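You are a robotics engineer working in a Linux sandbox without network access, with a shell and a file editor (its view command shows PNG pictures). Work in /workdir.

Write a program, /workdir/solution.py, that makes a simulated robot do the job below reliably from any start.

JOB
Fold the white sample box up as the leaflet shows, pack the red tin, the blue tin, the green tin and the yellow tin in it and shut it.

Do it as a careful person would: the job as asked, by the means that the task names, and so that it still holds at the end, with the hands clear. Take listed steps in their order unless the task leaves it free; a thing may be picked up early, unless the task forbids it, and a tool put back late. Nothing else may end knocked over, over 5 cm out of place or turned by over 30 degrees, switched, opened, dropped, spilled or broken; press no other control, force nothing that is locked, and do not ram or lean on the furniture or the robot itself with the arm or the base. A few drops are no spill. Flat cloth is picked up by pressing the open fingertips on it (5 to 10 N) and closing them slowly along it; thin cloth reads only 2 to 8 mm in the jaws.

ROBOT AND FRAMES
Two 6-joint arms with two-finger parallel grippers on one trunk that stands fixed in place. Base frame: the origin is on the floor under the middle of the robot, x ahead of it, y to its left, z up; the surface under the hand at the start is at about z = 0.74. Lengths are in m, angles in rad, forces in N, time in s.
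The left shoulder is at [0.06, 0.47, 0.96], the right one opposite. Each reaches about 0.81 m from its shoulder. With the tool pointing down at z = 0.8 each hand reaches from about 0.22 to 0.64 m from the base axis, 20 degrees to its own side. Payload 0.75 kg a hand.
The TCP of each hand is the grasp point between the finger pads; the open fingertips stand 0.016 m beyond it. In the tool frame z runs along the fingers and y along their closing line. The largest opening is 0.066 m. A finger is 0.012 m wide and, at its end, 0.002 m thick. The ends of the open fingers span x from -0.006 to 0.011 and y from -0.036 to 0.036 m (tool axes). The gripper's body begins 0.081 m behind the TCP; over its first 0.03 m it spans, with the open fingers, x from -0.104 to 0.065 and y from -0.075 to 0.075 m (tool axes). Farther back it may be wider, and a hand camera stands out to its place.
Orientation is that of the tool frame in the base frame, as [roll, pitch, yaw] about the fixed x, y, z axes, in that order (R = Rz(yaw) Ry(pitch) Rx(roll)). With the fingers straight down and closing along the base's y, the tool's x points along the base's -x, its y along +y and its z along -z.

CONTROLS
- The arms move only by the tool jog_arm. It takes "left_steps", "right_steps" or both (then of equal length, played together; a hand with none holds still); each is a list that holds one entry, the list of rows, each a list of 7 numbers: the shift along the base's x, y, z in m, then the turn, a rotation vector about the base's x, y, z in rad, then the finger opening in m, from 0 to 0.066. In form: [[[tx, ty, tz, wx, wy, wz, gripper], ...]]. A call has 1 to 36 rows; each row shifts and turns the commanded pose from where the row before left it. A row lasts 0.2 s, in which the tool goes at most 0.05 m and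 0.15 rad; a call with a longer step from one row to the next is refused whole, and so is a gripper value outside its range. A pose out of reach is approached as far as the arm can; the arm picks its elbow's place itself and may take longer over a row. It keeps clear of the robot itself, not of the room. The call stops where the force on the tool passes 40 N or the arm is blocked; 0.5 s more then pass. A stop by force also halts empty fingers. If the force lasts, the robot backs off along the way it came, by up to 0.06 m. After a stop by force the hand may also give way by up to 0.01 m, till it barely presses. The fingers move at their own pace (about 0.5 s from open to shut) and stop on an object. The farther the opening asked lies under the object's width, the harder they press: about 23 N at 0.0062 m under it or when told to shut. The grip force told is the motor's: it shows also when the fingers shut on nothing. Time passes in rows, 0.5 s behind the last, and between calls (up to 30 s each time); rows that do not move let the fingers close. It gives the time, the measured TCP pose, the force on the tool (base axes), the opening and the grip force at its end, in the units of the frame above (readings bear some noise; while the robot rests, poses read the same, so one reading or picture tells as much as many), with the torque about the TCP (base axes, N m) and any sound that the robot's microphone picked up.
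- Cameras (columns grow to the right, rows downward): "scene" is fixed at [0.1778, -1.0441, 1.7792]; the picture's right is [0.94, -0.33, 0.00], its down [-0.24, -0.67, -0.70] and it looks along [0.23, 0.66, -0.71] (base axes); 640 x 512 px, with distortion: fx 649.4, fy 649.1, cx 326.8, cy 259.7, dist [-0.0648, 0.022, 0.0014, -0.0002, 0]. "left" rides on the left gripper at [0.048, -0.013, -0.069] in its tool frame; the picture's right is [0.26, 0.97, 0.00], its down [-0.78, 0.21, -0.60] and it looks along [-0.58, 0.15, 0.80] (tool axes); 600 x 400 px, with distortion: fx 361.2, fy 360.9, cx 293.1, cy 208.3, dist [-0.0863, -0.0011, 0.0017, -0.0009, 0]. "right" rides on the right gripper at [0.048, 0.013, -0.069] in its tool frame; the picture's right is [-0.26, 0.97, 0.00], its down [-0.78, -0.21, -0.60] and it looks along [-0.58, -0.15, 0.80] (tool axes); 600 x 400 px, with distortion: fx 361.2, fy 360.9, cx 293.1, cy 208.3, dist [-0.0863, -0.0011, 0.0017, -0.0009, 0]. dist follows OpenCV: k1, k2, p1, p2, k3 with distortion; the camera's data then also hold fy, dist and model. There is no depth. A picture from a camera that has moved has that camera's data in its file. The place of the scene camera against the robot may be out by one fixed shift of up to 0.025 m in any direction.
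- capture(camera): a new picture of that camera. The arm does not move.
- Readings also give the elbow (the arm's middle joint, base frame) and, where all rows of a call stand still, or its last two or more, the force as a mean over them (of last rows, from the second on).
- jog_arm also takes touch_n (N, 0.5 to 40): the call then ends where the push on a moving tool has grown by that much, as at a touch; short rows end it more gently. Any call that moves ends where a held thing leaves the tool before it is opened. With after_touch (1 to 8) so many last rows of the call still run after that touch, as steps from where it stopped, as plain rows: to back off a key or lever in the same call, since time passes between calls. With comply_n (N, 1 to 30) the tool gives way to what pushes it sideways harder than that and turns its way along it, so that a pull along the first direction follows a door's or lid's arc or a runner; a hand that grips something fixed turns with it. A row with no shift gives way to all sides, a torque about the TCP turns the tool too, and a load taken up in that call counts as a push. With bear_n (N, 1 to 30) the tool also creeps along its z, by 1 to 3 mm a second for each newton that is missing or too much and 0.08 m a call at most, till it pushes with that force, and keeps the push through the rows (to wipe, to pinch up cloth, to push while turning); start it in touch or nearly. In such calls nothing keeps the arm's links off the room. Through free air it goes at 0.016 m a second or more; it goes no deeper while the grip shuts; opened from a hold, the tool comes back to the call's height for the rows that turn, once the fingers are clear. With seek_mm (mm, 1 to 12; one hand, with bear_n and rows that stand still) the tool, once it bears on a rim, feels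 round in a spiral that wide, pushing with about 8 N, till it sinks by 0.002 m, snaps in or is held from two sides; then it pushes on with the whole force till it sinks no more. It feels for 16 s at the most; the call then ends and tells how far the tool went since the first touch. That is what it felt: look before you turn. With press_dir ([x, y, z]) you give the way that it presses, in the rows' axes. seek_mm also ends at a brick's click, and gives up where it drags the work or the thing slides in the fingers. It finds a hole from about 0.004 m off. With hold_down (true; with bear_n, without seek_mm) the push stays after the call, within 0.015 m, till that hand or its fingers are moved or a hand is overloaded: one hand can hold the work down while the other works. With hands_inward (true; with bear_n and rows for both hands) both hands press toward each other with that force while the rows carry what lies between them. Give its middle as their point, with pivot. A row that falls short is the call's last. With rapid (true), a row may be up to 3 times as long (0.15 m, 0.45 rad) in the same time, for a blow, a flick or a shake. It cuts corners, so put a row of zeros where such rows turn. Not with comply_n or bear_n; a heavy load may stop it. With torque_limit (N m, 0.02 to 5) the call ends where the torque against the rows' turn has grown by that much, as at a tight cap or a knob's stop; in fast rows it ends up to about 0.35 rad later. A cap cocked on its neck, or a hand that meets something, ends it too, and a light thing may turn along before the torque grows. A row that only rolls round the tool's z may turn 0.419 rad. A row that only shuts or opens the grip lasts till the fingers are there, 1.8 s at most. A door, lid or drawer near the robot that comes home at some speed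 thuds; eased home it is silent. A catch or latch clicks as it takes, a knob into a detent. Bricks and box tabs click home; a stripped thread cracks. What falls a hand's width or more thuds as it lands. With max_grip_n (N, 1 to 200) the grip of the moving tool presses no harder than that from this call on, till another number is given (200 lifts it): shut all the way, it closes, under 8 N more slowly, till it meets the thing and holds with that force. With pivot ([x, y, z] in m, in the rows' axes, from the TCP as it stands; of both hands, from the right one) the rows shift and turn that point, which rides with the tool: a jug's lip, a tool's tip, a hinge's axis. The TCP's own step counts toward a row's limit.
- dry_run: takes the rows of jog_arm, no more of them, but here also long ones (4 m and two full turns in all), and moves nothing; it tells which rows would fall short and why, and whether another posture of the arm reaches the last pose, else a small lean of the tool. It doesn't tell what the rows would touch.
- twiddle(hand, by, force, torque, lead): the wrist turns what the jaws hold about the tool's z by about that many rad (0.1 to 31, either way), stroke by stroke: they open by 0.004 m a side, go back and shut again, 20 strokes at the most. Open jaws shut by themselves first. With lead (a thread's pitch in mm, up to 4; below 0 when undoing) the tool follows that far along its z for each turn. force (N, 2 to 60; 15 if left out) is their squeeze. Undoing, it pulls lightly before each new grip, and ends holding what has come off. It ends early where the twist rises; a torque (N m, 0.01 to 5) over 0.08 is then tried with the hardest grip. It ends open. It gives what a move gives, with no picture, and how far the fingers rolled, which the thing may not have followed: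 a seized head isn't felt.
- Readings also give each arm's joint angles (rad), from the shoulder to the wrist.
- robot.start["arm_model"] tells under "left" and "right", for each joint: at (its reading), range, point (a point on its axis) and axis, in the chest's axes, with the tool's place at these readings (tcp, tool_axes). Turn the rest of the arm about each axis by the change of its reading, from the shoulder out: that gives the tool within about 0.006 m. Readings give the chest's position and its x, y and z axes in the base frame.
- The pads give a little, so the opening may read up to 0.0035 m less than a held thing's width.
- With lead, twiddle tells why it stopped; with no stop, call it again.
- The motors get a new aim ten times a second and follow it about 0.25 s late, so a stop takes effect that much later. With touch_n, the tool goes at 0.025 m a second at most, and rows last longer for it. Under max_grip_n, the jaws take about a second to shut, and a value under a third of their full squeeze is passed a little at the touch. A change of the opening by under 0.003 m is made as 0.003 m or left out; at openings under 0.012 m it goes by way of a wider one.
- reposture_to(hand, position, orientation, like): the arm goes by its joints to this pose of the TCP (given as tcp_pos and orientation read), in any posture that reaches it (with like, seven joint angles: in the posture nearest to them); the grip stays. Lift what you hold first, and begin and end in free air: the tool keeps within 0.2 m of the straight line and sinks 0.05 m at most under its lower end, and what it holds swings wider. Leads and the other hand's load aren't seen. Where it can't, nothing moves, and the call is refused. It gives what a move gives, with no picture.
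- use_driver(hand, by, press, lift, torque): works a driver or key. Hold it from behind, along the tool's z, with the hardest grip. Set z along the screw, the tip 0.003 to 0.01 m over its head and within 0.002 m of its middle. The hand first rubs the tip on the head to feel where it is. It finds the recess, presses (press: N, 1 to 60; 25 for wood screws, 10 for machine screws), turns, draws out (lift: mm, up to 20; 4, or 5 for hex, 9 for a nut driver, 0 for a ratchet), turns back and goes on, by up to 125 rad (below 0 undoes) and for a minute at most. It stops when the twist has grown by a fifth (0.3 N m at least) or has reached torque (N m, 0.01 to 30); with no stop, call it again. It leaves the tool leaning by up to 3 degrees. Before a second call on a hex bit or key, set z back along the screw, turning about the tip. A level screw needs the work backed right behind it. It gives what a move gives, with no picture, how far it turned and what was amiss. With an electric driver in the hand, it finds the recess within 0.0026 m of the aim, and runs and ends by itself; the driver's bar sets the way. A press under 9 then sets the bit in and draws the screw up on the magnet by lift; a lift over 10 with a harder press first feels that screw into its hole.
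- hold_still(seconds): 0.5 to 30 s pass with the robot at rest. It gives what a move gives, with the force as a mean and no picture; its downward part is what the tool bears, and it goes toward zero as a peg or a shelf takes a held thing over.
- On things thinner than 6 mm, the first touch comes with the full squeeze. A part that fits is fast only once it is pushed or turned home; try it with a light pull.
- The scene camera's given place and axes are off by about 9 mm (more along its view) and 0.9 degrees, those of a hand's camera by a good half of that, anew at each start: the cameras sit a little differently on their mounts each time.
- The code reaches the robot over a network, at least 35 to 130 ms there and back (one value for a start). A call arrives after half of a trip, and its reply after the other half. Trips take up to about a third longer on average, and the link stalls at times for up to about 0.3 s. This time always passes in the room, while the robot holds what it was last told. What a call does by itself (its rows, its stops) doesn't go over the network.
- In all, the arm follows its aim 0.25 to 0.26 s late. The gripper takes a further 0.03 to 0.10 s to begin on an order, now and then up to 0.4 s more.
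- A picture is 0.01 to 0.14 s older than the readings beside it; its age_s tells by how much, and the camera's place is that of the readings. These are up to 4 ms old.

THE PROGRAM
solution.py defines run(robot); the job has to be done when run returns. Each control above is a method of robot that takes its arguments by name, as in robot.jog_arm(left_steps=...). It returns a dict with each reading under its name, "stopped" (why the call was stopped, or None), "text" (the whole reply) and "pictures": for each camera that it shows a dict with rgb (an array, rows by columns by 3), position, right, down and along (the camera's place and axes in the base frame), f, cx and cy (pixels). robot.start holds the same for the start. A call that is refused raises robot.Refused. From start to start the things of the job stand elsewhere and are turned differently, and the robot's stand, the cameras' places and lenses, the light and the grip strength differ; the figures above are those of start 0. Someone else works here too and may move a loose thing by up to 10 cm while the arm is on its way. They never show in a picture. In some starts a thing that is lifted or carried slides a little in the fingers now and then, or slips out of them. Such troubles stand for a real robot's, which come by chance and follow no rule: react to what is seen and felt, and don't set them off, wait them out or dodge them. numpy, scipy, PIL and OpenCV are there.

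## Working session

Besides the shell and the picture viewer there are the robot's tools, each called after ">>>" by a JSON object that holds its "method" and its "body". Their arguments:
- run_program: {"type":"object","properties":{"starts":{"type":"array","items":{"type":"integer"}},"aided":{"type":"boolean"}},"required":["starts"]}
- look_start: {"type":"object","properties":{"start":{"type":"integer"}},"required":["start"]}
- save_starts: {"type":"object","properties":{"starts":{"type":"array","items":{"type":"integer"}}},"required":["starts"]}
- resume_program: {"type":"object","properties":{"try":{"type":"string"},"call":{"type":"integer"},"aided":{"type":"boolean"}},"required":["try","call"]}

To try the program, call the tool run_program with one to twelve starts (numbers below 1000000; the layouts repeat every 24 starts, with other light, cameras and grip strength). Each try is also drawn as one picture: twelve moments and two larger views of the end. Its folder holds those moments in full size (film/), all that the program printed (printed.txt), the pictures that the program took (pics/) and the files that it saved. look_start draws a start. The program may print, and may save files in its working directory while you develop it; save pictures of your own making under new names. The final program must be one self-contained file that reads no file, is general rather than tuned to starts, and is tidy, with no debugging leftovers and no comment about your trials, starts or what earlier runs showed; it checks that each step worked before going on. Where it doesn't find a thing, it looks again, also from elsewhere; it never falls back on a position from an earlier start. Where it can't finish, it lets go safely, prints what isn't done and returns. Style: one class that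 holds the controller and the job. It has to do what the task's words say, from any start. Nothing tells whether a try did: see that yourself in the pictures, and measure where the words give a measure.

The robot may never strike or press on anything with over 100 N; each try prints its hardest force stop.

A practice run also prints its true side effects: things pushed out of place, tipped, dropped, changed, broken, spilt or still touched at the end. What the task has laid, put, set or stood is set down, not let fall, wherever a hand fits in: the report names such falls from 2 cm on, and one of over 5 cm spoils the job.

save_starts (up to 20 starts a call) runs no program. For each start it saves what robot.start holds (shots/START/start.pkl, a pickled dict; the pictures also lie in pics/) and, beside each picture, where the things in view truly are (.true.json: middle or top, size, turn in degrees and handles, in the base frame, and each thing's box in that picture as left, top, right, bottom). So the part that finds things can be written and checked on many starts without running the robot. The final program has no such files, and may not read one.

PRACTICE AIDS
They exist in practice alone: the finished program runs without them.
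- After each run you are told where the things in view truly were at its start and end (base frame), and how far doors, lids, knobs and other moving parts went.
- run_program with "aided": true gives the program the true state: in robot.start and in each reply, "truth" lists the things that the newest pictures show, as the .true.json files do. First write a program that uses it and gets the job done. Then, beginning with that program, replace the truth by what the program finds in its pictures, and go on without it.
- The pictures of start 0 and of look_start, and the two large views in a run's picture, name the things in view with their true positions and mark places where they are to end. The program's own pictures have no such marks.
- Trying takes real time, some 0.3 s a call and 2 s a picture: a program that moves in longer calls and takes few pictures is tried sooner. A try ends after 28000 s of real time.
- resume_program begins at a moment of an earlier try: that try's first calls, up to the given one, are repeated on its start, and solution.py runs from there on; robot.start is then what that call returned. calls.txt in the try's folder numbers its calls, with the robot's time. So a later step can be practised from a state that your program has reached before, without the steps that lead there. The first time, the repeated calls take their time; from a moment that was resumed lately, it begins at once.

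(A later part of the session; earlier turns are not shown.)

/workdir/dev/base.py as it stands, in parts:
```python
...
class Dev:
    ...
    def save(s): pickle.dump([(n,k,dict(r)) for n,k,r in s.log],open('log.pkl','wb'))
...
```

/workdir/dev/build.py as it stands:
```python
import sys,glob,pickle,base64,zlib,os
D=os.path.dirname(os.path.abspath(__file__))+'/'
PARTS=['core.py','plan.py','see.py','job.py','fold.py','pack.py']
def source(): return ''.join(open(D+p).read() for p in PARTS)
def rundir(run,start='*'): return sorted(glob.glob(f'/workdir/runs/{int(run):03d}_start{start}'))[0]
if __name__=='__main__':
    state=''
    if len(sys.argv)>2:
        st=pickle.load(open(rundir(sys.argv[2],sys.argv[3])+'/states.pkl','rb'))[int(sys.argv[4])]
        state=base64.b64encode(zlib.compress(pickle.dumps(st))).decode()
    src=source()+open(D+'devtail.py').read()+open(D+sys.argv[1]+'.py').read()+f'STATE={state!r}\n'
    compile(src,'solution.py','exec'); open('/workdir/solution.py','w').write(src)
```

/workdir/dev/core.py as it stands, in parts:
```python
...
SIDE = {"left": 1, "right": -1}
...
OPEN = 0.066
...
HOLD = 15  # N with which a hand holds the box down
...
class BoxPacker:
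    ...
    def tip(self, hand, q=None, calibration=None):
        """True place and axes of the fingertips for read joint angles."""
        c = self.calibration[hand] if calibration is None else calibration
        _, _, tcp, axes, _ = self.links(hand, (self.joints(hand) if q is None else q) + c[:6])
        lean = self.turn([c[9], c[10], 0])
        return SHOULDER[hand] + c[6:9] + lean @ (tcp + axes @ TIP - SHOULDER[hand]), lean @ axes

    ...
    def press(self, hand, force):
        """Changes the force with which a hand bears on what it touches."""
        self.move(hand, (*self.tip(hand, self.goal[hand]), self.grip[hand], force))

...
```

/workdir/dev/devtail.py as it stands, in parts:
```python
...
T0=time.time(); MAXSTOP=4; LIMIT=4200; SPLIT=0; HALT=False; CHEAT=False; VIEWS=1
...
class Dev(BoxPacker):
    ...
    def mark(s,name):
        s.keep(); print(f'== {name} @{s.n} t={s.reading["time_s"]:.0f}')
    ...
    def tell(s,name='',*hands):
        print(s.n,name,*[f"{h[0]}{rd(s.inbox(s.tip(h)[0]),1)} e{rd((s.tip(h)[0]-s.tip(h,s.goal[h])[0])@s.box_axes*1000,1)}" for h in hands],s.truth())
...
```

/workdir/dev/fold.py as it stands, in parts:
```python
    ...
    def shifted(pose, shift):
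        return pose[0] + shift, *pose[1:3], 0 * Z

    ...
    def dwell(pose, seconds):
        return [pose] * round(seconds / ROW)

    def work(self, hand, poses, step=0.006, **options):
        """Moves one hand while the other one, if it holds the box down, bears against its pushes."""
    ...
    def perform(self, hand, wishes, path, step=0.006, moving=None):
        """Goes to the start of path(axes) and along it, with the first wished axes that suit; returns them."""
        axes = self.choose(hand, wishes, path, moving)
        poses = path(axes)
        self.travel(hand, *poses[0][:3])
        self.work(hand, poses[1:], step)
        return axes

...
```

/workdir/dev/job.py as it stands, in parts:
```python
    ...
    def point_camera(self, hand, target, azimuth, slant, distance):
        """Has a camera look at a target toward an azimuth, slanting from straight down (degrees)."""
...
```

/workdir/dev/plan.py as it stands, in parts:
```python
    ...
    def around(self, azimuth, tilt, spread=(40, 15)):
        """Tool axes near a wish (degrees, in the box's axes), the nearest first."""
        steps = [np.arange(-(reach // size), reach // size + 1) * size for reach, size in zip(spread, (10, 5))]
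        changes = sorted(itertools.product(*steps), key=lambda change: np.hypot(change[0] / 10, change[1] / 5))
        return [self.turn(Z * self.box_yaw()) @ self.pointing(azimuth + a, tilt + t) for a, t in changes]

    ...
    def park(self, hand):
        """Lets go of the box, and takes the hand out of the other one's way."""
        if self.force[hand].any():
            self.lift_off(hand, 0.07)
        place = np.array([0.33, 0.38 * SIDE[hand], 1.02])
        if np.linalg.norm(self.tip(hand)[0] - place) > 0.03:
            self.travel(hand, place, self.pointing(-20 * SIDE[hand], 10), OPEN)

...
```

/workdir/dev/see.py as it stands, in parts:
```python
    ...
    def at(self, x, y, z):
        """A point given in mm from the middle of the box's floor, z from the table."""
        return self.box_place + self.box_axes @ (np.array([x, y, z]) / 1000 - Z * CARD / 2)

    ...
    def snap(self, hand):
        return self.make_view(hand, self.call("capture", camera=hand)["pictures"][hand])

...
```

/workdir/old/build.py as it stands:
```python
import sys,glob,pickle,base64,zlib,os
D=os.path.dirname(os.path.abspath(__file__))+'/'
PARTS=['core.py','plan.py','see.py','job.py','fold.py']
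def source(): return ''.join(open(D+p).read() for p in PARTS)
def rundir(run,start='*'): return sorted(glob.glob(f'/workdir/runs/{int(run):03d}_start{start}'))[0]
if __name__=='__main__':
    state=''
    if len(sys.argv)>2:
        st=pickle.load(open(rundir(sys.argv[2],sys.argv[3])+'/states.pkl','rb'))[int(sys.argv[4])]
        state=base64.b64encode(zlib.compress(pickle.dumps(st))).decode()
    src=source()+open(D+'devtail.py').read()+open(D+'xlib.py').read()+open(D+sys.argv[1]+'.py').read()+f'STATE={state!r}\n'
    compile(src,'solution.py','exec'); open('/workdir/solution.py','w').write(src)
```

View /workdir/v/a.png

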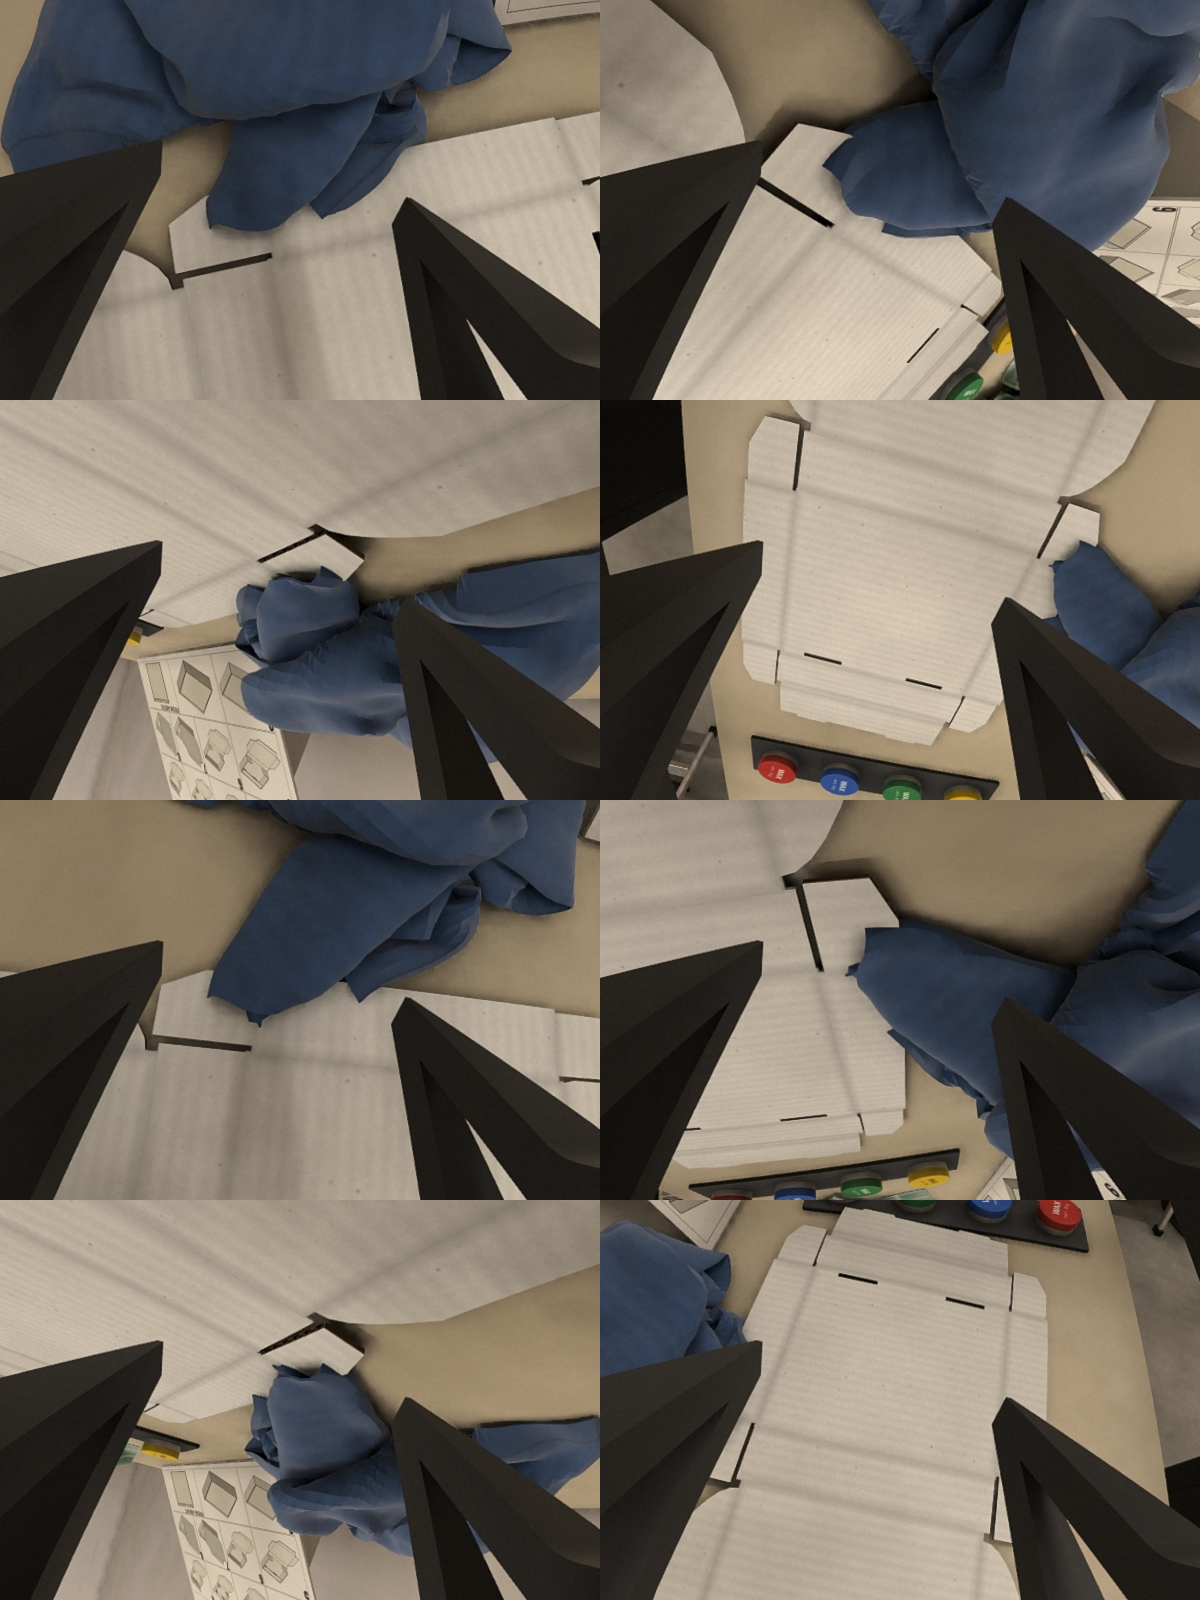

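```bash
cd /workdir && ls runs/051_start2; grep -n "pull_cloth\|cloth" runs/051_start2/notes.txt | cut -c1-170 | head -90
```

```text
calls.txt
film.png
log.pkl
notes.txt
printed.txt
solution.py
states.pkl
69:53: cloth 2835 83 -14 [518, 50, 743]
81:63: l[149, 66, 6] e[-1, 0, -2] g6 F21 r[-51, 51, 3] e[0, 3, 1] g0 F24 box [412, -6, 741] y-2 t0 wL?=1 rim?=1 inner?=1 beR=2 sR=4 <pull_cloth
82:64: l[155, 73, 10] e[-4, -1, -4] g6 F20 r[-51, 51, 3] e[0, 3, 1] g0 F22 box [413, -6, 742] y-2 t0 wL?=1 rim?=1 inner?=1 sR=6 <pull_cloth
83:65: l[164, 60, 10] e[-2, 2, -3] g6 F28 r[-48, 50, 3] e[2, 2, 1] g0 F24 box [413, -9, 741] y-5 t0 wL?=1 rim?=1 inner?=1 sR=6 <pull_cloth
84:66: l[165, 66, 8] e[-8, -8, -5] g6 F23 r[-48, 51, 3] e[2, 3, 1] g0 F22 box [415, -8, 742] y-4 t0 wL?=1 rim?=1 inner?=1 sR=5 <pull_cloth
85:67: l[170, 57, 9] e[-5, -2, -4] g6 F34 r[-45, 50, 4] e[6, 2, 1] g0 F20 box [416, -11, 742] y-6 t0 wL?=1 rim?=1 inner?=1 sR=5 <pull_cloth
86:68: l[171, 65, 6] e[-8, -9, -7] g6 F28 r[-45, 50, 4] e[5, 2, 1] g0 F20 box [418, -9, 742] y-4 t0 wL?=1 rim?=1 inner?=1 sR=4 <pull_cloth
87:69: l[177, 57, 9] e[-5, -2, -4] g6 F38 r[-42, 49, 4] e[8, 1, 1] g0 F22 box [419, -12, 742] y-6 t0 wL?=1 rim?=1 inner?=1 sR=5 <pull_cloth
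88:70: l[177, 65, 4] e[-9, -11, -9] g6 F33 r[-43, 49, 3] e[7, 1, 0] g0 F19 box [422, -9, 742] y-4 t0 wL=1 rim?=1 inner?=1 sR=3 <pull_cloth
89:71: l[178, 53, 8] e[-9, -6, -5] g6 F3 r[-40, 48, 4] e[10, 0, 2] g0 F2 box [424, -13, 743] y-6 t1 wL=1 rim?=1 inner?=1 sR=3 <pull_cloth
105:85: cloth 2894 32 -12 [534, 50, 743]
131:107: l[151, 59, 7] e[0, 1, -1] g5 F20 r[-56, 47, 2] e[2, 2, 0] g0 F21 box [434, 21, 742] y13 t0 sL=1 wL?=1 flap?=1 beR=2 sR=4 <pull_cloth
132:108: l[165, 68, 16] e[3, 3, 2] g5 F9 r[-56, 47, 2] e[2, 2, 0] g0 F20 box [434, 22, 742] y13 t0 sL=1 wL=1 flap?=1 beR=2 sR=4 <pull_cloth
133:109: l[173, 50, 15] e[2, 4, 2] g5 F25 r[-55, 46, 2] e[2, 1, 0] g0 F20 box [433, 16, 741] y10 t0 sL=1 wL=1 flap?=1 beR=2 sR=4 <pull_cloth
134:110: l[181, 59, 12] e[-4, -1, -1] g5 F21 r[-55, 46, 2] e[3, 1, 0] g0 F22 box [432, 16, 742] y9 t0 sL=1 wL=1 flap?=1 beR=2 sR=4 <pull_cloth
135:111: l[185, 44, 14] e[-3, 0, 0] g4 F30 r[-54, 45, 2] e[4, 0, 0] g0 F22 box [432, 11, 742] y5 t0 sL=1 wL=1 flap?=1 beR=2 sR=4 <pull_cloth
136:112: l[188, 50, 12] e[-10, -8, -2] g4 F24 r[-53, 45, 2] e[4, 0, 0] g0 F21 box [432, 10, 742] y5 t0 sL=1 wL=1 flap?=1 beR=2 sR=4 <pull_cloth
137:113: l[190, 39, 14] e[-7, -3, 1] g4 F36 r[-53, 44, 2] e[5, -1, 0] g0 F22 box [432, 8, 742] y3 t0 sL=1 wL=1 flap?=1 beR=2 sR=4 <pull_cloth
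138:114: l[191, 45, 13] e[-12, -12, -1] g4 F26 r[-53, 44, 2] e[5, -1, 0] g0 F19 box [432, 8, 742] y3 t0 sL=1 wL=1 flap?=1 beR=2 sR=4 <pull_cloth
139:115: l[193, 36, 14] e[-8, -6, 0] g4 F39 r[-53, 44, 2] e[5, -1, 0] g0 F22 box [432, 6, 742] y2 t0 sL=1 wL=1 flap?=1 beR=1 sR=4 <pull_cloth
140:116: l[193, 43, 13] e[-14, -13, -1] g4 F25 r[-53, 44, 2] e[5, -1, 0] g0 F22 box [433, 7, 742] y2 t0 sL=1 wL=1 flap?=1 beR=2 sR=4 <pull_cloth
141:117: l[191, 33, 13] e[-11, -8, -1] g4 F13 r[-52, 44, 3] e[6, -1, 1] g0 F2 box [437, 6, 742] y1 t1 sL=1 wL=1 flap?=1 beR=2 sR=2 <pull_cloth
157:131: cloth 3014 82 -10 [542, 102, 743]
193:161: l[151, 62, 9] e[0, 1, 1] g3 F23 r[-46, 58, 3] e[0, 2, 0] g0 F22 box [406, -11, 741] y-5 t0 sL=1 wL=1 flap?=1 beR=1 sR=4 <pull_cloth
194:162: l[165, 74, 18] e[5, 4, 5] g3 F8 r[-46, 58, 3] e[0, 2, 0] g0 F23 box [406, -11, 741] y-5 t0 sL=1 wL=1 flap?=1 beR=1 sR=4 <pull_cloth
195:163: l[181, 60, 18] e[4, 4, 5] g3 F27 r[-46, 58, 3] e[0, 2, 0] g0 F21 box [406, -11, 742] y-5 t0 sL=1 wL=1 flap?=1 beR=1 sR=8 <pull_cloth
196:164: l[197, 78, 22] e[7, 4, 8] g3 F28 r[-46, 58, 2] e[0, 2, 0] g0 F23 box [406, -11, 741] y-5 t0 sL=1 wL=1 flap?=1 beR=1 sR=4 <pull_cloth
197:165: l[216, 66, 20] e[7, 7, 7] g3 F26 r[-46, 58, 3] e[0, 2, 0] g0 F21 box [405, -11, 741] y-5 t0 sL=1 wL=1 flap?=1 beR=3 sR=4 <pull_cloth
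198:166: l[217, 67, 91] e[1, 2, 0] g66 F8 r[-46, 58, 3] e[0, 2, 0] g0 F22 box [405, -11, 742] y-5 t0 sL=1 wL=1 flap?=1 beR=2 sR=4 <pull_cloth
211:177: cloth 2560 9 -3 [522, 54, 743]
223:187: l[145, 76, 3] e[-5, 1, -5] g4 F24 r[-50, 49, 3] e[1, 3, 1] g0 F21 box [413, -2, 742] y1 t0 sL=1 wL=1 flap?=1 beR=-2 sR=6 <pull_cloth
224:188: l[149, 82, 7] e[-7, -2, -6] g4 F26 r[-50, 49, 4] e[1, 4, 2] g0 F19 box [414, 0, 743] y2 t1 sL=1 wL=1 flap?=1 beR=-4 sR=6 <pull_cloth
225:189: l[154, 73, 8] e[-4, 5, -5] g4 F24 r[-50, 49, 4] e[2, 4, 1] g0 F20 box [414, -1, 743] y1 t1 sL=1 wL?=1 flap?=1 beR=-4 sR=7 <pull_cloth
226:190: l[155, 78, 6] e[-9, -5, -7] g4 F26 r[-50, 49, 3] e[2, 4, 1] g0 F20 box [414, -2, 743] y1 t1 sL=1 wL?=1 flap?=1 beR=-3 sR=6 <pull_cloth
227:191: l[159, 71, 7] e[-6, 3, -6] g4 F28 r[-49, 49, 4] e[2, 3, 2] g0 F22 box [414, -3, 743] y0 t1 sL=1 wL?=1 flap?=1 beR=-4 sR=7 <pull_cloth
228:192: l[158, 78, 7] e[-11, -5, -6] g4 F26 r[-49, 49, 4] e[2, 4, 2] g0 F21 box [415, -2, 743] y1 t1 sL=1 wL?=1 flap?=1 beR=-4 sR=5 <pull_cloth
229:193: l[161, 70, 8] e[-7, 3, -5] g4 F29 r[-48, 49, 4] e[3, 3, 2] g0 F21 box [415, -3, 744] y0 t2 sL=2 wL?=1 flap?=1 beR=-4 sR=7 <pull_cloth
230:194: l[161, 76, 7] e[-11, -7, -6] g4 F26 r[-49, 49, 4] e[3, 4, 2] g0 F21 box [415, -2, 744] y1 t1 sL=2 wL?=1 flap?=1 beR=-5 sR=5 <pull_cloth
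231:195: l[164, 68, 8] e[-7, 1, -5] g4 F31 r[-48, 48, 4] e[4, 3, 2] g0 F21 box [415, -4, 744] y-1 t2 sL=2 wL?=1 flap?=1 sR=6 <pull_cloth
232:196: l[165, 77, 2] e[-9, -6, -12] g4 F30 r[-49, 49, 3] e[2, 4, 1] g0 F21 box [417, -1, 742] y1 t1 sL=1 wL=1 flap?=1 beR=-1 sR=3 <pull_cloth
233:197: l[168, 68, 8] e[-6, 0, -5] g4 F32 r[-49, 48, 4] e[3, 3, 2] g0 F24 box [417, -3, 745] y0 t2 sL=2 wL=1 flap?=1 sR=4 <pull_cloth
234:198: l[169, 79, 0] e[-10, -5, -13] g4 F33 r[-52, 49, 3] e[0, 4, 1] g0 F21 box [420, 0, 742] y1 t0 sL=1 wL=1 flap?=1 beR=-1 sR=3 <pull_cloth
235:199: l[173, 66, 11] e[-5, -1, -2] g4 F35 r[-50, 48, 5] e[1, 3, 2] g0 F23 box [420, -3, 746] y-1 t3 sL=3 wL=1 flap?=1 sR=3 <pull_cloth
236:200: l[181, 84, 6] e[-2, 1, -8] g4 F31 r[-53, 50, 4] e[-2, 4, 2] g0 F22 box [433, 5, 745] y1 t2 sL=2 wL=1 flap?=1 sR=3 <pull_cloth
237:201: l[189, 66, 15] e[-2, -1, 2] g4 F35 r[-53, 49, 4] e[-2, 4, 2] g0 F22 box [432, 0, 750] y-3 t5 sL=5 back=1 wL=1 flap?=1 sR=2 <pull_cloth
238:202: l[188, 66, 85] e[-1, 0, 1] g66 F7 r[-55, 50, 3] e[-3, 4, 1] g0 F20 box [431, -1, 741] y-3 t0 wL=1 flap?=1 beR=2 sR=3 <pull_cloth
252:213: cloth 3211 69 -6 [538, 102, 743]
272:230: l[149, 60, 7] e[-2, 3, -1] g5 F17 r[-48, 50, 3] e[2, 1, 0] g0 F22 box [412, -1, 741] y1 t0 wL?=1 sR=3 <pull_cloth
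273:231: l[161, 70, 15] e[2, 5, 2] g5 F13 r[-48, 50, 3] e[2, 1, 0] g0 F20 box [412, -1, 741] y1 t0 wL?=1 sR=3 <pull_cloth
274:232: l[172, 55, 12] e[1, 6, -1] g5 F28 r[-48, 50, 3] e[2, 1, 0] g0 F21 box [411, -1, 741] y1 t0 wL?=1 sR=3 <pull_cloth
275:233: l[178, 65, 9] e[-4, 0, -4] g5 F24 r[-48, 50, 3] e[2, 1, 0] g0 F20 box [411, -1, 741] y0 t0 wL?=1 sR=3 <pull_cloth
276:234: l[189, 52, 16] e[2, 3, 3] g5 F28 r[-47, 49, 3] e[4, 0, 0] g0 F22 box [412, -3, 741] y-1 t0 wL?=1 sR=3 <pull_cloth
277:235: l[197, 63, 12] e[-3, -2, -2] g5 F22 r[-47, 49, 3] e[4, 0, 0] g0 F21 box [412, -3, 741] y-1 t0 wL?=1 beR=2 sR=3 <pull_cloth
278:236: l[203, 49, 12] e[-4, 0, -2] g5 F41 r[-46, 49, 3] e[5, 0, 0] g0 F21 box [412, -6, 741] y-4 t0 wL?=1 beR=3 sR=3 <pull_cloth
279:237: l[204, 58, 8] e[-9, -7, -5] g5 F31 r[-46, 49, 3] e[4, 0, 0] g0 F21 box [412, -6, 741] y-4 t0 wL?=1 beR=3 sR=2 <pull_cloth
280:238: l[203, 50, 3] e[-11, 2, -10] g5 F24 r[-45, 48, 4] e[5, -1, 1] g0 F3 box [421, -9, 742] y-7 t0 wL=1 beR=2 sR=2 <pull_cloth
296:252: cloth 2087 8 -4 [542, 50, 743]
315:268: l[148, 78, 4] e[-4, -2, -4] g6 F21 r[-51, 50, 2] e[0, 2, 0] g0 F21 box [413, 12, 741] y3 t0 wL=1 beR=2 sR=4 <pull_cloth
316:269: l[152, 83, 8] e[-6, -5, -5] g6 F23 r[-51, 51, 2] e[0, 3, 0] g0 F20 box [414, 15, 741] y4 t0 wL=1 beR=2 sR=5 <pull_cloth
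317:270: l[159, 74, 10] e[-2, 2, -3] g5 F26 r[-50, 51, 2] e[0, 3, 0] g0 F21 box [414, 14, 741] y3 t0 wL=1 beR=3 sR=6 <pull_cloth
318:271: l[162, 81, 9] e[-7, -6, -5] g6 F23 r[-50, 51, 2] e[0, 3, 0] g0 F21 box [414, 13, 741] y3 t0 wL=1 beR=3 sR=4 <pull_cloth
319:272: l[171, 73, 15] e[-1, 1, 1] g4 F24 r[-50, 51, 3] e[0, 3, 0] g0 F21 box [414, 13, 741] y3 t0 wL?=1 beR=3 sR=4 <pull_cloth
320:273: l[174, 80, 9] e[-8, -7, -4] g4 F22 r[-50, 51, 2] e[0, 3, 0] g0 F22 box [414, 13, 741] y3 t0 wL?=1 beR=3 sR=3 <pull_cloth
321:274: l[177, 69, 11] e[-7, -3, -3] g4 F31 r[-49, 50, 2] e[1, 2, 0] g0 F20 box [414, 11, 741] y2 t0 wL?=1 beR=3 sR=4 <pull_cloth
322:275: l[177, 76, 9] e[-11, -11, -4] g4 F25 r[-49, 50, 2] e[1, 2, 0] g0 F20 box [414, 11, 741] y2 t0 wL?=1 beR=3 sR=3 <pull_cloth
323:276: l[179, 67, 11] e[-8, -4, -3] g4 F33 r[-49, 49, 2] e[2, 1, 0] g0 F21 box [414, 10, 741] y1 t0 wL?=1 beR=3 sR=4 <pull_cloth
324:277: l[179, 75, 9] e[-11, -12, -4] g4 F25 r[-49, 50, 2] e[2, 2, 0] g0 F23 box [415, 11, 741] y1 t0 wL?=1 beR=3 sR=3 <pull_cloth
325:278: l[182, 66, 12] e[-6, -6, -2] g4 F32 r[-49, 50, 3] e[1, 2, 0] g0 F22 box [417, 9, 742] y0 t0 wL=1 beR=3 sR=4 <pull_cloth
326:279: l[183, 74, 9] e[-10, -13, -4] g4 F26 r[-50, 50, 3] e[1, 2, 0] g0 F20 box [418, 11, 742] y1 t0 wL=1 beR=3 sR=3 <pull_cloth
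327:280: l[187, 65, 12] e[-6, -6, -2] g4 F38 r[-50, 50, 3] e[1, 2, 0] g0 F23 box [419, 10, 742] y0 t0 wL=1 beR=3 sR=4 <pull_cloth
328:281: l[187, 74, 8] e[-10, -13, -5] g4 F29 r[-51, 50, 2] e[0, 2, 0] g0 F20 box [421, 11, 741] y1 t0 wL=1 beR=3 sR=3 <pull_cloth
329:282: l[189, 65, 12] e[-8, -6, -2] g4 F38 r[-51, 50, 2] e[0, 2, 0] g0 F23 box [421, 10, 742] y0 t0 wL=1 beR=3 sR=4 <pull_cloth
330:283: l[188, 64, 81] e[-1, -1, 0] g66 F8 r[-53, 51, 2] e[-2, 3, 0] g0 F24 box [419, 11, 741] y0 t0 wL=1 beR=3 sR=2 <pull_cloth
343:294: cloth 2727 12 -5 [530, 82, 743]
362:310: l[153, 72, 5] e[-1, 2, -3] g4 F20 r[-50, 48, 2] e[0, 0, 0] g0 F21 box [413, 6, 741] y2 t0 wL=1 flap?=1 beR=4 sR=4 <pull_cloth
363:311: l[158, 75, 8] e[-5, -4, -5] g4 F11 r[-50, 49, 3] e[0, 1, 0] g0 F18 box [413, 6, 741] y2 t0 wL=1 flap?=1 beR=4 sR=6 <pull_cloth
364:312: l[164, 65, 8] e[-4, 3, -5] g4 F23 r[-50, 48, 3] e[1, 0, 0] g0 F21 box [413, 4, 741] y0 t0 wL?=1 flap?=1 beR=4 sR=8 <pull_cloth
365:313: l[165, 72, 6] e[-9, -6, -7] g4 F24 r[-50, 48, 3] e[1, 0, 0] g0 F18 box [413, 5, 742] y1 t0 wL?=1 flap?=1 beR=4 sR=6 <pull_cloth
366:314: l[170, 61, 7] e[-5, -1, -6] g4 F28 r[-48, 47, 3] e[3, 0, 0] g0 F21 box [413, 2, 742] y-1 t0 wL?=1 flap?=1 beR=4 sR=7 <pull_cloth
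367:315: l[169, 69, 6] e[-11, -9, -7] g4 F25 r[-48, 48, 3] e[3, 0, 0] g0 F19 box [414, 4, 742] y0 t0 wL?=1 flap?=1 beR=4 sR=6 <pull_cloth
368:316: l[173, 61, 7] e[-6, -2, -6] g4 F30 r[-47, 47, 3] e[4, -1, 0] g0 F20 box [415, 2, 742] y-1 t0 wL?=1 flap?=1 beR=4 sR=6 <pull_cloth
369:317: l[173, 71, 6] e[-11, -8, -7] g4 F24 r[-48, 48, 3] e[3, 0, 0] g0 F18 box [417, 5, 742] y1 t0 wL?=1 flap?=1 beR=2 sR=6 <pull_cloth
370:318: l[177, 60, 8] e[-6, -2, -6] g4 F32 r[-47, 48, 3] e[3, 0, 0] g0 F22 box [417, 3, 743] y-1 t1 wL=1 flap?=1 beR=1 sR=6 <pull_cloth
371:319: l[177, 69, 7] e[-10, -9, -7] g4 F24 r[-49, 48, 3] e[2, 0, 1] g0 F19 box [419, 5, 743] y0 t1 wL=1 flap?=1 beR=1 sR=5 <pull_cloth
372:320: l[181, 60, 10] e[-6, -3, -3] g4 F32 r[-48, 48, 3] e[2, 0, 1] g0 F22 box [420, 3, 744] y-2 t1 sL=2 wL=1 flap?=1 beR=1 sR=5 <pull_cloth
373:321: l[185, 71, 7] e[-7, -7, -6] g4 F24 r[-51, 49, 3] e[0, 1, 0] g0 F20 box [426, 7, 743] y0 t1 sL=1 wL=1 flap?=1 beR=4 sR=4 <pull_cloth
374:322: l[189, 58, 13] e[-5, -4, -1] g4 F34 r[-51, 49, 4] e[0, 1, 1] g0 F23 box [426, 3, 746] y-3 t3 sL=2 wL=1 flap?=1 beR=4 sR=4 <pull_cloth
375:323: l[198, 72, 16] e[-2, -6, 2] g4 F25 r[-56, 51, 3] e[-5, 3, 1] g0 F21 box [438, 11, 747] y-1 t3 sL=3 wL=1 flap?=1 sR=1 <pull_cloth
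376:324: l[203, 57, 16] e[-4, -4, 3] g4 F35 r[-56, 51, 3] e[-5, 3, 1] g0 F19 box [438, 6, 748] y-4 t4 sL=4 back=1 wL=1 flap?=1 sR=1 <pull_cloth
377:325: l[203, 56, 87] e[-1, -2, 0] g66 F7 r[-56, 51, 3] e[-5, 3, 0] g0 F18 box [438, 6, 742] y-4 t0 sL=1 wL=1 flap?=1 sR=1 <pull_cloth
```

```bash
cd /workdir && python3 - <<'E'
from PIL import Image
P='runs/081_start26/pics/'
c=[(49,(160,130,400,290)),(51,(170,100,410,260)),(72,(140,110,380,270)),(75,(160,60,400,220)),(54,(200,110,440,270)),(77,(200,110,440,270))]
W=Image.new('RGB',(1440,1440))
for i,(n,b) in enumerate(c):
    im=Image.open(P+f'{n:03d}_left.png').crop(b).resize((720,480),Image.BICUBIC).point(lambda v:min(255,int(255*(v/255)**0.7)))
    W.paste(im,((i%2)*720,(i//2)*480))
W.save('v/a.png')
E
```

```text
(no output)
```

View /workdir/v/a.png

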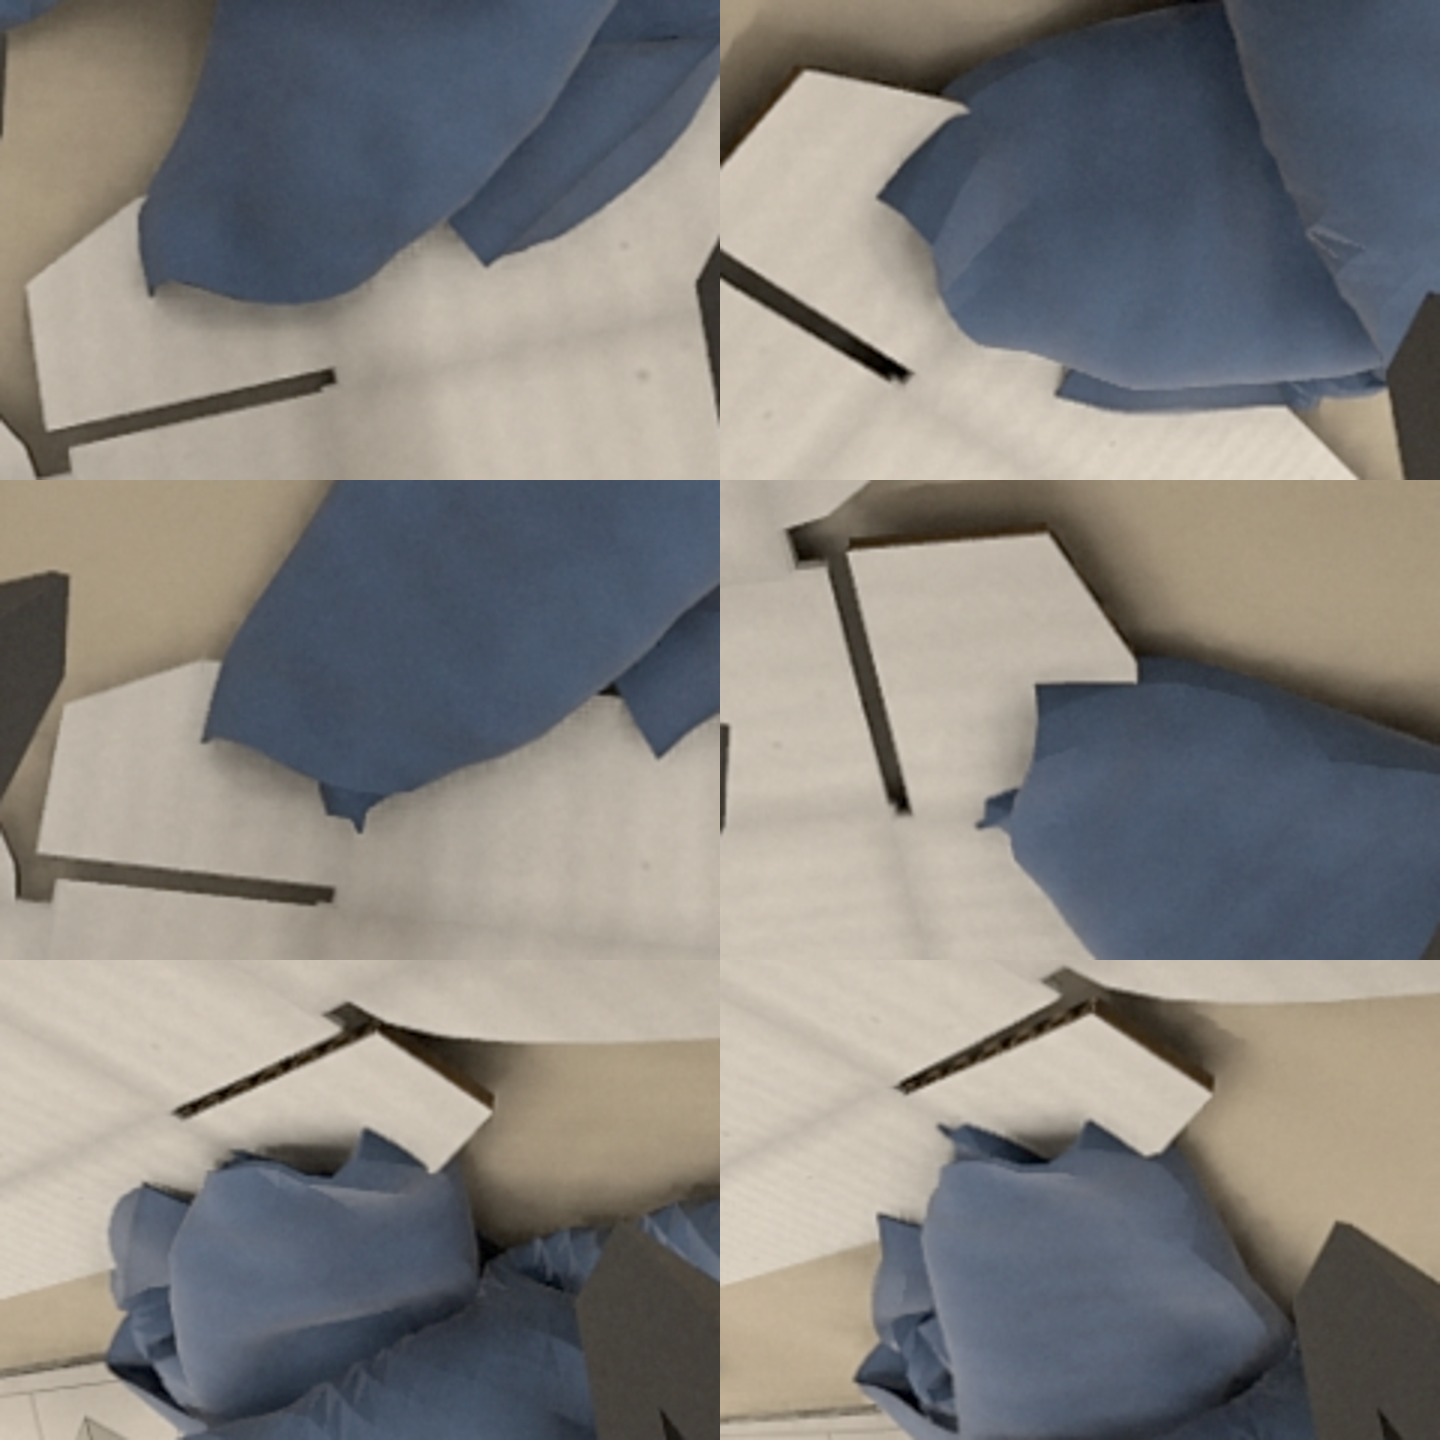

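```bash
cd /workdir && cat dev/plan.py | sed -n 1,400p | grep -n "def " ; grep -n "def around" -A22 dev/plan.py; grep -n "def choose" -A32 dev/plan.py; grep -n "def travel" -A25 dev/plan.py; grep -n "def park" -A22 dev/plan.py; grep -n "def snap" -A16 dev/see.py
```

```text
4:    def hand_distance(self, points, pose, opening):
15:    def hand_points(pose, opening):
23:    def card_points(self, moving=None):
30:    def arm_gap(self, q, grip):
41:    def room_gap(self, points):
48:    def free_gap(self, hand, q, grip, card):
55:    def ease(self, hand, place, axes, grip, card):
65:    def around(self, azimuth, tilt, spread=(40, 15)):
71:    def choose(self, hand, wishes, path, moving=None, enough=0.012):
89:    def route(self, hand, end, grip):
93:        def raised(q, height, back):
117:    def travel(self, hand, place, axes, grip=None):
125:    def park(self, hand):
133:    def clear(self):
65:    def around(self, azimuth, tilt, spread=(40, 15)):
66-        """Tool axes near a wish (degrees, in the box's axes), the nearest first."""
67-        steps = [np.arange(-(reach // size), reach // size + 1) * size for reach, size in zip(spread, (10, 5))]
68-        changes = sorted(itertools.product(*steps), key=lambda change: np.hypot(change[0] / 10, change[1] / 5))
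69-        return [self.turn(Z * self.box_yaw()) @ self.pointing(azimuth + a, tilt + t) for a, t in changes]
70-
71-    def choose(self, hand, wishes, path, moving=None, enough=0.012):
72-        """The first of the wished tool axes, or its half turn, that leaves the hand room all along path(axes)."""
73-        card, best = self.card_points(moving), (0.0, None)
74-        for wish in wishes:
75-            for axes in (wish, wish * [-1, -1, 1]):
76-                room = np.inf
77-                for pose in path(axes):
78-                    room = min(room, self.ease(hand, *pose[:3], card))
79-                    if room <= best[0]:
80-                        break
81-                else:
82-                    best = (room, axes)
83-            if best[0] > enough:
84-                break
85-        if best[1] is None:
86-            raise Hemmed(f"the {hand} hand has no room for its work")
87-        return best[1]
71:    def choose(self, hand, wishes, path, moving=None, enough=0.012):
72-        """The first of the wished tool axes, or its half turn, that leaves the hand room all along path(axes)."""
73-        card, best = self.card_points(moving), (0.0, None)
74-        for wish in wishes:
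75-            for axes in (wish, wish * [-1, -1, 1]):
76-                room = np.inf
77-                for pose in path(axes):
78-                    room = min(room, self.ease(hand, *pose[:3], card))
79-                    if room <= best[0]:
80-                        break
81-                else:
82-                    best = (room, axes)
83-            if best[0] > enough:
84-                break
85-        if best[1] is None:
86-            raise Hemmed(f"the {hand} hand has no room for its work")
87-        return best[1]
88-
89-    def route(self, hand, end, grip):
90-        """Joint-angle stations of a free way to the joint angles end."""
91-        start, card, wide = self.goal[hand], self.card_points(), max(grip, self.grip[hand])
92-
93-        def raised(q, height, back):
94-            place, axes = self.tip(hand, q)
95-            place, outward = place + max(height - place[2], 0) * Z, self.unit((place - SHOULDER[hand]) * [1, 1, 0])
96-            for nearer in np.arange(back, back + 0.15, 0.005):
97-                up = self.joints_for(hand, place - nearer * outward, axes)
98-                if up[2] > min(q[2], BENT) - 0.05:
99-                    break
100-            return np.clip(up, JOINT_LOW, JOINT_HIGH)
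101-
102-        enough = min(0.025, *(self.free_gap(hand, q, wide, card) - 0.003 for q in (start, end)))
103-        best = (-np.inf, None)
117:    def travel(self, hand, place, axes, grip=None):
118-        """Takes a hand through free air to a pose."""
119-        grip = self.grip[hand] if grip is None else grip
120-        end = self.joints_for(hand, place, axes)
121-        if self.joint_room(end) < -0.02:
122-            raise Hemmed(f"a place is out of the {hand} hand's reach")
123-        self.drive({hand: self.swing(hand, self.route(hand, end, grip), grip)}, rest=1)
124-
125-    def park(self, hand):
126-        """Lets go of the box, and takes the hand out of the other one's way."""
127-        if self.force[hand].any():
128-            self.lift_off(hand, 0.07)
129-        place = np.array([0.33, 0.38 * SIDE[hand], 1.02])
130-        if np.linalg.norm(self.tip(hand)[0] - place) > 0.03:
131-            self.travel(hand, place, self.pointing(-20 * SIDE[hand], 10), OPEN)
132-
133-    def clear(self):
134-        for hand in sorted(HANDS, key=lambda hand: (self.force[hand].any(), -SIDE[hand] * self.tip(hand)[0][1])):
135-            self.park(hand)
125:    def park(self, hand):
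126-        """Lets go of the box, and takes the hand out of the other one's way."""
127-        if self.force[hand].any():
128-            self.lift_off(hand, 0.07)
129-        place = np.array([0.33, 0.38 * SIDE[hand], 1.02])
130-        if np.linalg.norm(self.tip(hand)[0] - place) > 0.03:
131-            self.travel(hand, place, self.pointing(-20 * SIDE[hand], 10), OPEN)
132-
133-    def clear(self):
134-        for hand in sorted(HANDS, key=lambda hand: (self.force[hand].any(), -SIDE[hand] * self.tip(hand)[0][1])):
135-            self.park(hand)
131:    def snap(self, hand):
132-        return self.make_view(hand, self.call("capture", camera=hand)["pictures"][hand])
133-
134-    def make_view(self, hand, picture):
135-        """A hand camera's picture with its true pose, how white and how like card it is, and what the hands hide."""
136-        view = dict(picture, hand=hand, q=self.joints(hand), pose=self.camera(hand),
137-                    opening=self.reading[hand + "_grip_width"])
138-        rgb = picture["rgb"].astype(np.float32)
139-        white = cv2.GaussianBlur(rgb.min(2), (0, 0), 0.7)
140-        white /= np.percentile(white, 97)
141-        rgb = cv2.GaussianBlur(rgb, (0, 0), 0.7)
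142-        bright = rgb[white > 0.6]
143-        rgb /= np.median(bright[np.argsort(bright[:, 0] / bright[:, 2])[:len(bright) // 5]], axis=0)
144-        rgb /= np.percentile(rgb.min(2), 97)
145-        pale = np.minimum(rgb[..., 2] / (rgb[..., 0] + 0.01), 1.1)
146-        dark = cv2.morphologyEx(np.uint8(rgb.max(2) < 0.5) & self.hands_mask(view), cv2.MORPH_OPEN, np.ones((7, 7)))
147-        return dict(view, colour=rgb, white=white, pale=pale, card=np.sqrt(rgb.min(2)) * pale ** 2,
```

```bash
cd /workdir && sed -n 260,380p dev/fold.py; grep -n "def steps" -A75 dev/pack.py; cat dev/f.sh
```

```text
                    pose(axes, 120, 4), *(pose(axes, *stage) for stage in np.linspace((135, 5), (160, 12), 25)),
                    *self.dwell(pose(axes, 160, 12), 5), pose(axes, 135), pose(axes, 100), pose(axes, 85), last,
                    self.shifted(last, 0.03 * Z)]

        ears = name.replace("side", "front ear"), name.replace("side", "back ear")
        self.touched += ears
        self.perform(hand, self.side_wishes(hand, sign), path, 0.005)
        self.expect({name: 90} | dict.fromkeys(ears, -40))

    def lift_side(self, which):
        name = "side " + which
        self.achieve(f"the {which} side does not come off the table", "right", (0, -35), (name,),
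                     lambda: self.pry_side if self.angle(name) < 11 else None, name, -SIDE[which],
                     tries=8, effort=1.0 if which == "left" else 0.75)

    def fold_side(self, which):
        name = "side " + which

        def plan():
            return self.sweep_side if self.angle(name) < 50 else self.crease_side if self.angle(name) < 84 else None

        self.achieve(f"the {which} side is not upright", "right", (0, -3), (name,), plan, name, -SIDE[which])

    def turn_ear(self, hand, name, side):
        """Pinches an ear from above and turns it well past square."""
        x, y = np.sign(self.outlines[self.names.index(name)].mean(0))
        first = max(self.angle(name), -10)

        def pose(axes, ear, wall, opening=0.001):
            return (self.on(name, (x * 119, y * 105, 0), {name: ear, side: wall}),
                    axes @ self.turn(-Z * np.radians(x * y * max(ear, -10))), opening)

        def path(axes):
            start, end = pose(axes, self.angle(name), self.angle(side), 0.04), pose(axes, 85, 90, 0.03)
            return [self.shifted(start, 0.03 * Z), *self.dwell(start, 0.4),
                    *self.dwell(pose(axes, first, self.angle(side)), 0.8),
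                    *(pose(axes, ear, 84) for ear in np.linspace(first, 148, 9)[1:]),
                    *self.dwell(pose(axes, 148, 84), 4), pose(axes, 125, 85), pose(axes, 105, 86), pose(axes, 85, 90),
                    *self.dwell(end, 0.8), self.shifted(end, 0.03 * Z)]

        away = self.unit((self.on(name, (x * 119, y * 78, 0)) - SHOULDER[hand]) * [1, 1, 0])
        wishes = [self.tool_axes(lean * away - Z, self.box_axes[:, 0]) for lean in (0, 0.05, 0.1, 0.15)]
        self.perform(hand, wishes, path)
        self.expect({name: 85})

    def fold_ear(self, end, which):
        name, side = f"{end} ear {which}", "side " + which
        hand, spot = ("right", (30, 62)) if end == "front" else ("left", (30, -58))
        self.achieve(f"the {which} {end} ear is not folded in", hand, spot, (name, side),
                     lambda: self.turn_ear if self.angle(name) < 74 else None, name, side, tries=4)

    # ------------------------------------------------------------------ the double front wall

    @staticmethod
    def front_at(angles):
        return dict(zip(FRONT, angles))

    def front_rolled(self):
        return self.angle("front") > 78 and sum(self.angle(name) for name in FRONT) > 150

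    def pry_front(self, hand):
        """Lifts the inner wall's edge off the table by the grip of a fingertip's corner."""
        inward = self.box_axes[:, 1]

        def pose(axes, depth, angle, push=0, lift=0):
            angles = self.front_at((0, 0.55 * angle, 0.45 * angle))
            return (*self.corner_at(self.on("inner", (0, depth - 163, -1.5), angles), axes, inward),
                    self.panel_axes("inner", angles) @ [0, push, lift])

        def path(axes):
            first, last = pose(axes, -6, 0), pose(axes, 1, 70)
            return [self.shifted(first, 0.03 * Z), *self.dwell(first, 0.6), pose(axes, -4, 0, 0, -3),
                    *self.dwell(pose(axes, 1, 0, 10, -4), 1.2), *self.dwell(pose(axes, 1, 8, 10, 4), 0.8),
                    *(pose(axes, 1, angle, 10, 5) for angle in (20, 35, 50)),
                    *self.dwell(pose(axes, 1, 70, 10, 5), 2.4), last, self.shifted(last, -0.025 * inward)]

        lean = self.turn(self.box_axes[:, 0] * np.radians(8))
        self.perform(hand, [lean @ axes for axes in self.around(0, 5, (0, 10))], path, 0.003)
        self.expect(self.front_at((2, 20, 8)))

    def raise_front(self, hand):
        """Gets a fingertip under the lifted edge, pushes the front wall up and bends it over at its rim."""
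        inward = self.box_axes[:, 1]
        under = self.on("inner", (0, -149.5, -1.5)) * [1, 1, 0] + (TABLE + 0.003) * Z

        def pose(axes, angles, push, y=-140):
            angles = self.front_at(angles)
            return (*self.finger_at(self.on("inner", (0, y, -1.5), angles), axes, inward, 0.036),
                    push * self.face("inner", angles))

        def path(axes):
            first, last = self.finger_at(under, axes, inward, 0.036), pose(axes, (44, 35, 5), 0)
            return [self.shifted(first, 0.04 * Z - 0.02 * inward),
                    *self.dwell(self.shifted(first, -0.02 * inward), 0.6), first,
                    pose(axes, (20, 25, 10), 2.5, -147.5), pose(axes, (45, 30, 12), 2.5, -143),
                    pose(axes, (70, 30, 12), 2.5), *self.dwell(pose(axes, (88, 32, 10), 3), 1.6),
                    pose(axes, (90, 55, 10), 6), *self.dwell(pose(axes, (90, 80, 10), 7), 3),
                    pose(axes, (88, 55, 8), 0), pose(axes, (70, 42, 6), 0), last,
                    self.shifted(last, 0.05 * Z - 0.02 * inward)]

        self.perform(hand, [self.box_axes @ self.pointing(90, 40, 90)], path, 0.005)
        self.expect(self.front_at((50, 45, 6)))

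    def roll_front(self, hand):
        """Rolls the inner wall over the ears with one finger while the other one backs the front wall.

        Where the rim's inner crease gives way before its outer one, the fingers keep closer to the wall.
        """
        across, inward, _ = self.box_axes.T
        front, rim, inner = now = [self.angle(name) for name in FRONT]
        close = inner > rim + 22

        def between(axes, near, far):
            closing = self.unit(far - near)
            return ((near + far) / 2, self.tool_axes(np.cross(closing, across), closing * (axes[:, 1] @ inward)),
                    np.linalg.norm(far - near))

        def on_inner(angles, off=0):
            y = np.interp(sum(angles), [180, 250], [-145.5, -152.5]) if close else -152.5
            return self.on("inner", (0, y, -1.5 - off), self.front_at(angles))

190:    def steps(self):
191-        yield self.get_ready
192-        yield self.lay_out
193-        yield self.bring_blank
194-        for step, which in itertools.product((self.lift_side, self.fold_side), ("right", "left")):
195-            yield functools.partial(step, which)
196-        for end in ("back", "front"):
197-            for which in ("right", "left"):
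198-                yield functools.partial(self.fold_ear, end, which)
199-        yield self.fold_front
200-        self.bench = np.array(BENCH)
201-        yield self.fold_back
202-        for which in ("right", "left"):
203-            yield functools.partial(self.fold_wing, which)
204-        yield self.fold_flap
205-        yield self.clear
206-        for colour in TINS:
207-            yield functools.partial(self.pack_tin, colour)
208-        yield self.shut_lid
209-        yield self.clear
210-
211-    def let_go(self):
212-        """Sets down what is held, and takes both hands clear as far as they can be."""
213-        for move in (self.set_tin_down, functools.partial(self.back_off, "right"), self.clear):
214-            with contextlib.suppress(Unfinished, self.robot.Refused):
215-                move()
216-
217-    def do(self, step):
218-        """Does a step; if it fails, once more from the beginning with the hands clear."""
219-        try:
220-            step()
221-        except (Unfinished, self.robot.Refused):
222-            self.let_go()
223-            step()
224-
225-    def do_job(self):
226-        try:
227-            for step in self.steps():
228-                self.do(step)
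229-            print("The box is folded, packed and shut.")
230-        except (Unfinished, self.robot.Refused) as trouble:
231-            self.let_go()
232-            print(f"The box is not packed and shut: {trouble}.")
#!/bin/bash
python3 /workdir/dev/fake.py "$@" 2>&1 | grep -e why -e Unf -e '!!' -e Error -e ==
```

```bash
cd /workdir && cat > dev/xg.py <<'E'
def close(s,hand="left"):
    for az,sl,d in ((-10,20,.17),(-60,65,.2)):
        try:
            s.point_camera(hand,s.at(122,65,3),az,sl,d); s.snap(hand); print(s.n,'snap',az,sl)
        except Hemmed: print('hemmed',az,sl)
def hold_at(s,hand,x,y):
    place=s.at(x,y,4)
    s.perform(hand, s.around(-80 * SIDE[hand], 45), lambda axes: [(place + height * Z, axes, 0) for height in (0.06, 0.008, 0.002, 0)], 0.01)
    s.press(hand, -HOLD * Z)
def pinch(s,hand,place,az=-15,tilt=25):
    def path(axes):
        pinch = [(place, axes, opening, -5 * Z) for opening in np.linspace(OPEN, 0, 8)]
        return [s.shifted(pinch[0], 0.06 * Z), s.shifted(pinch[0], 0.008 * Z), *s.dwell(pinch[0], 0.6), *pinch, *s.dwell(pinch[-1], 1), s.shifted(pinch[-1], 0.003 * Z)]
    return s.perform(hand, s.around(az, tilt, (20, 15)), path, 0.008)
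def exp(s):
    global LIMIT; LIMIT=2400
    s.park("left")
    hold_at(s,"right",100,5); s.tell('held','right'); s.mark('held')
    place=s.at(117,78,5)
    axes=pinch(s,"left",place); s.tell('pinched','left','right'); print(s.reading['left_grip_width'],time.time()-T0); s.snap('right'); s.mark('pinched')
    for pull in (3,6,9,12,12):
        here=s.tip('left')[0]
        s.work('left',s.dwell((np.r_[place[:2],here[2]+0.008],axes,0,pull*Z),0.8))
        s.tell(f'pull {pull}','left','right'); print(s.reading['left_grip_width'],s.reading['left_wrist_force'],round(time.time()-T0)); s.snap('right')
    s.snap('left')
E
python3 dev/build.py xg 81 26 59 && echo built
```

```text
built
```

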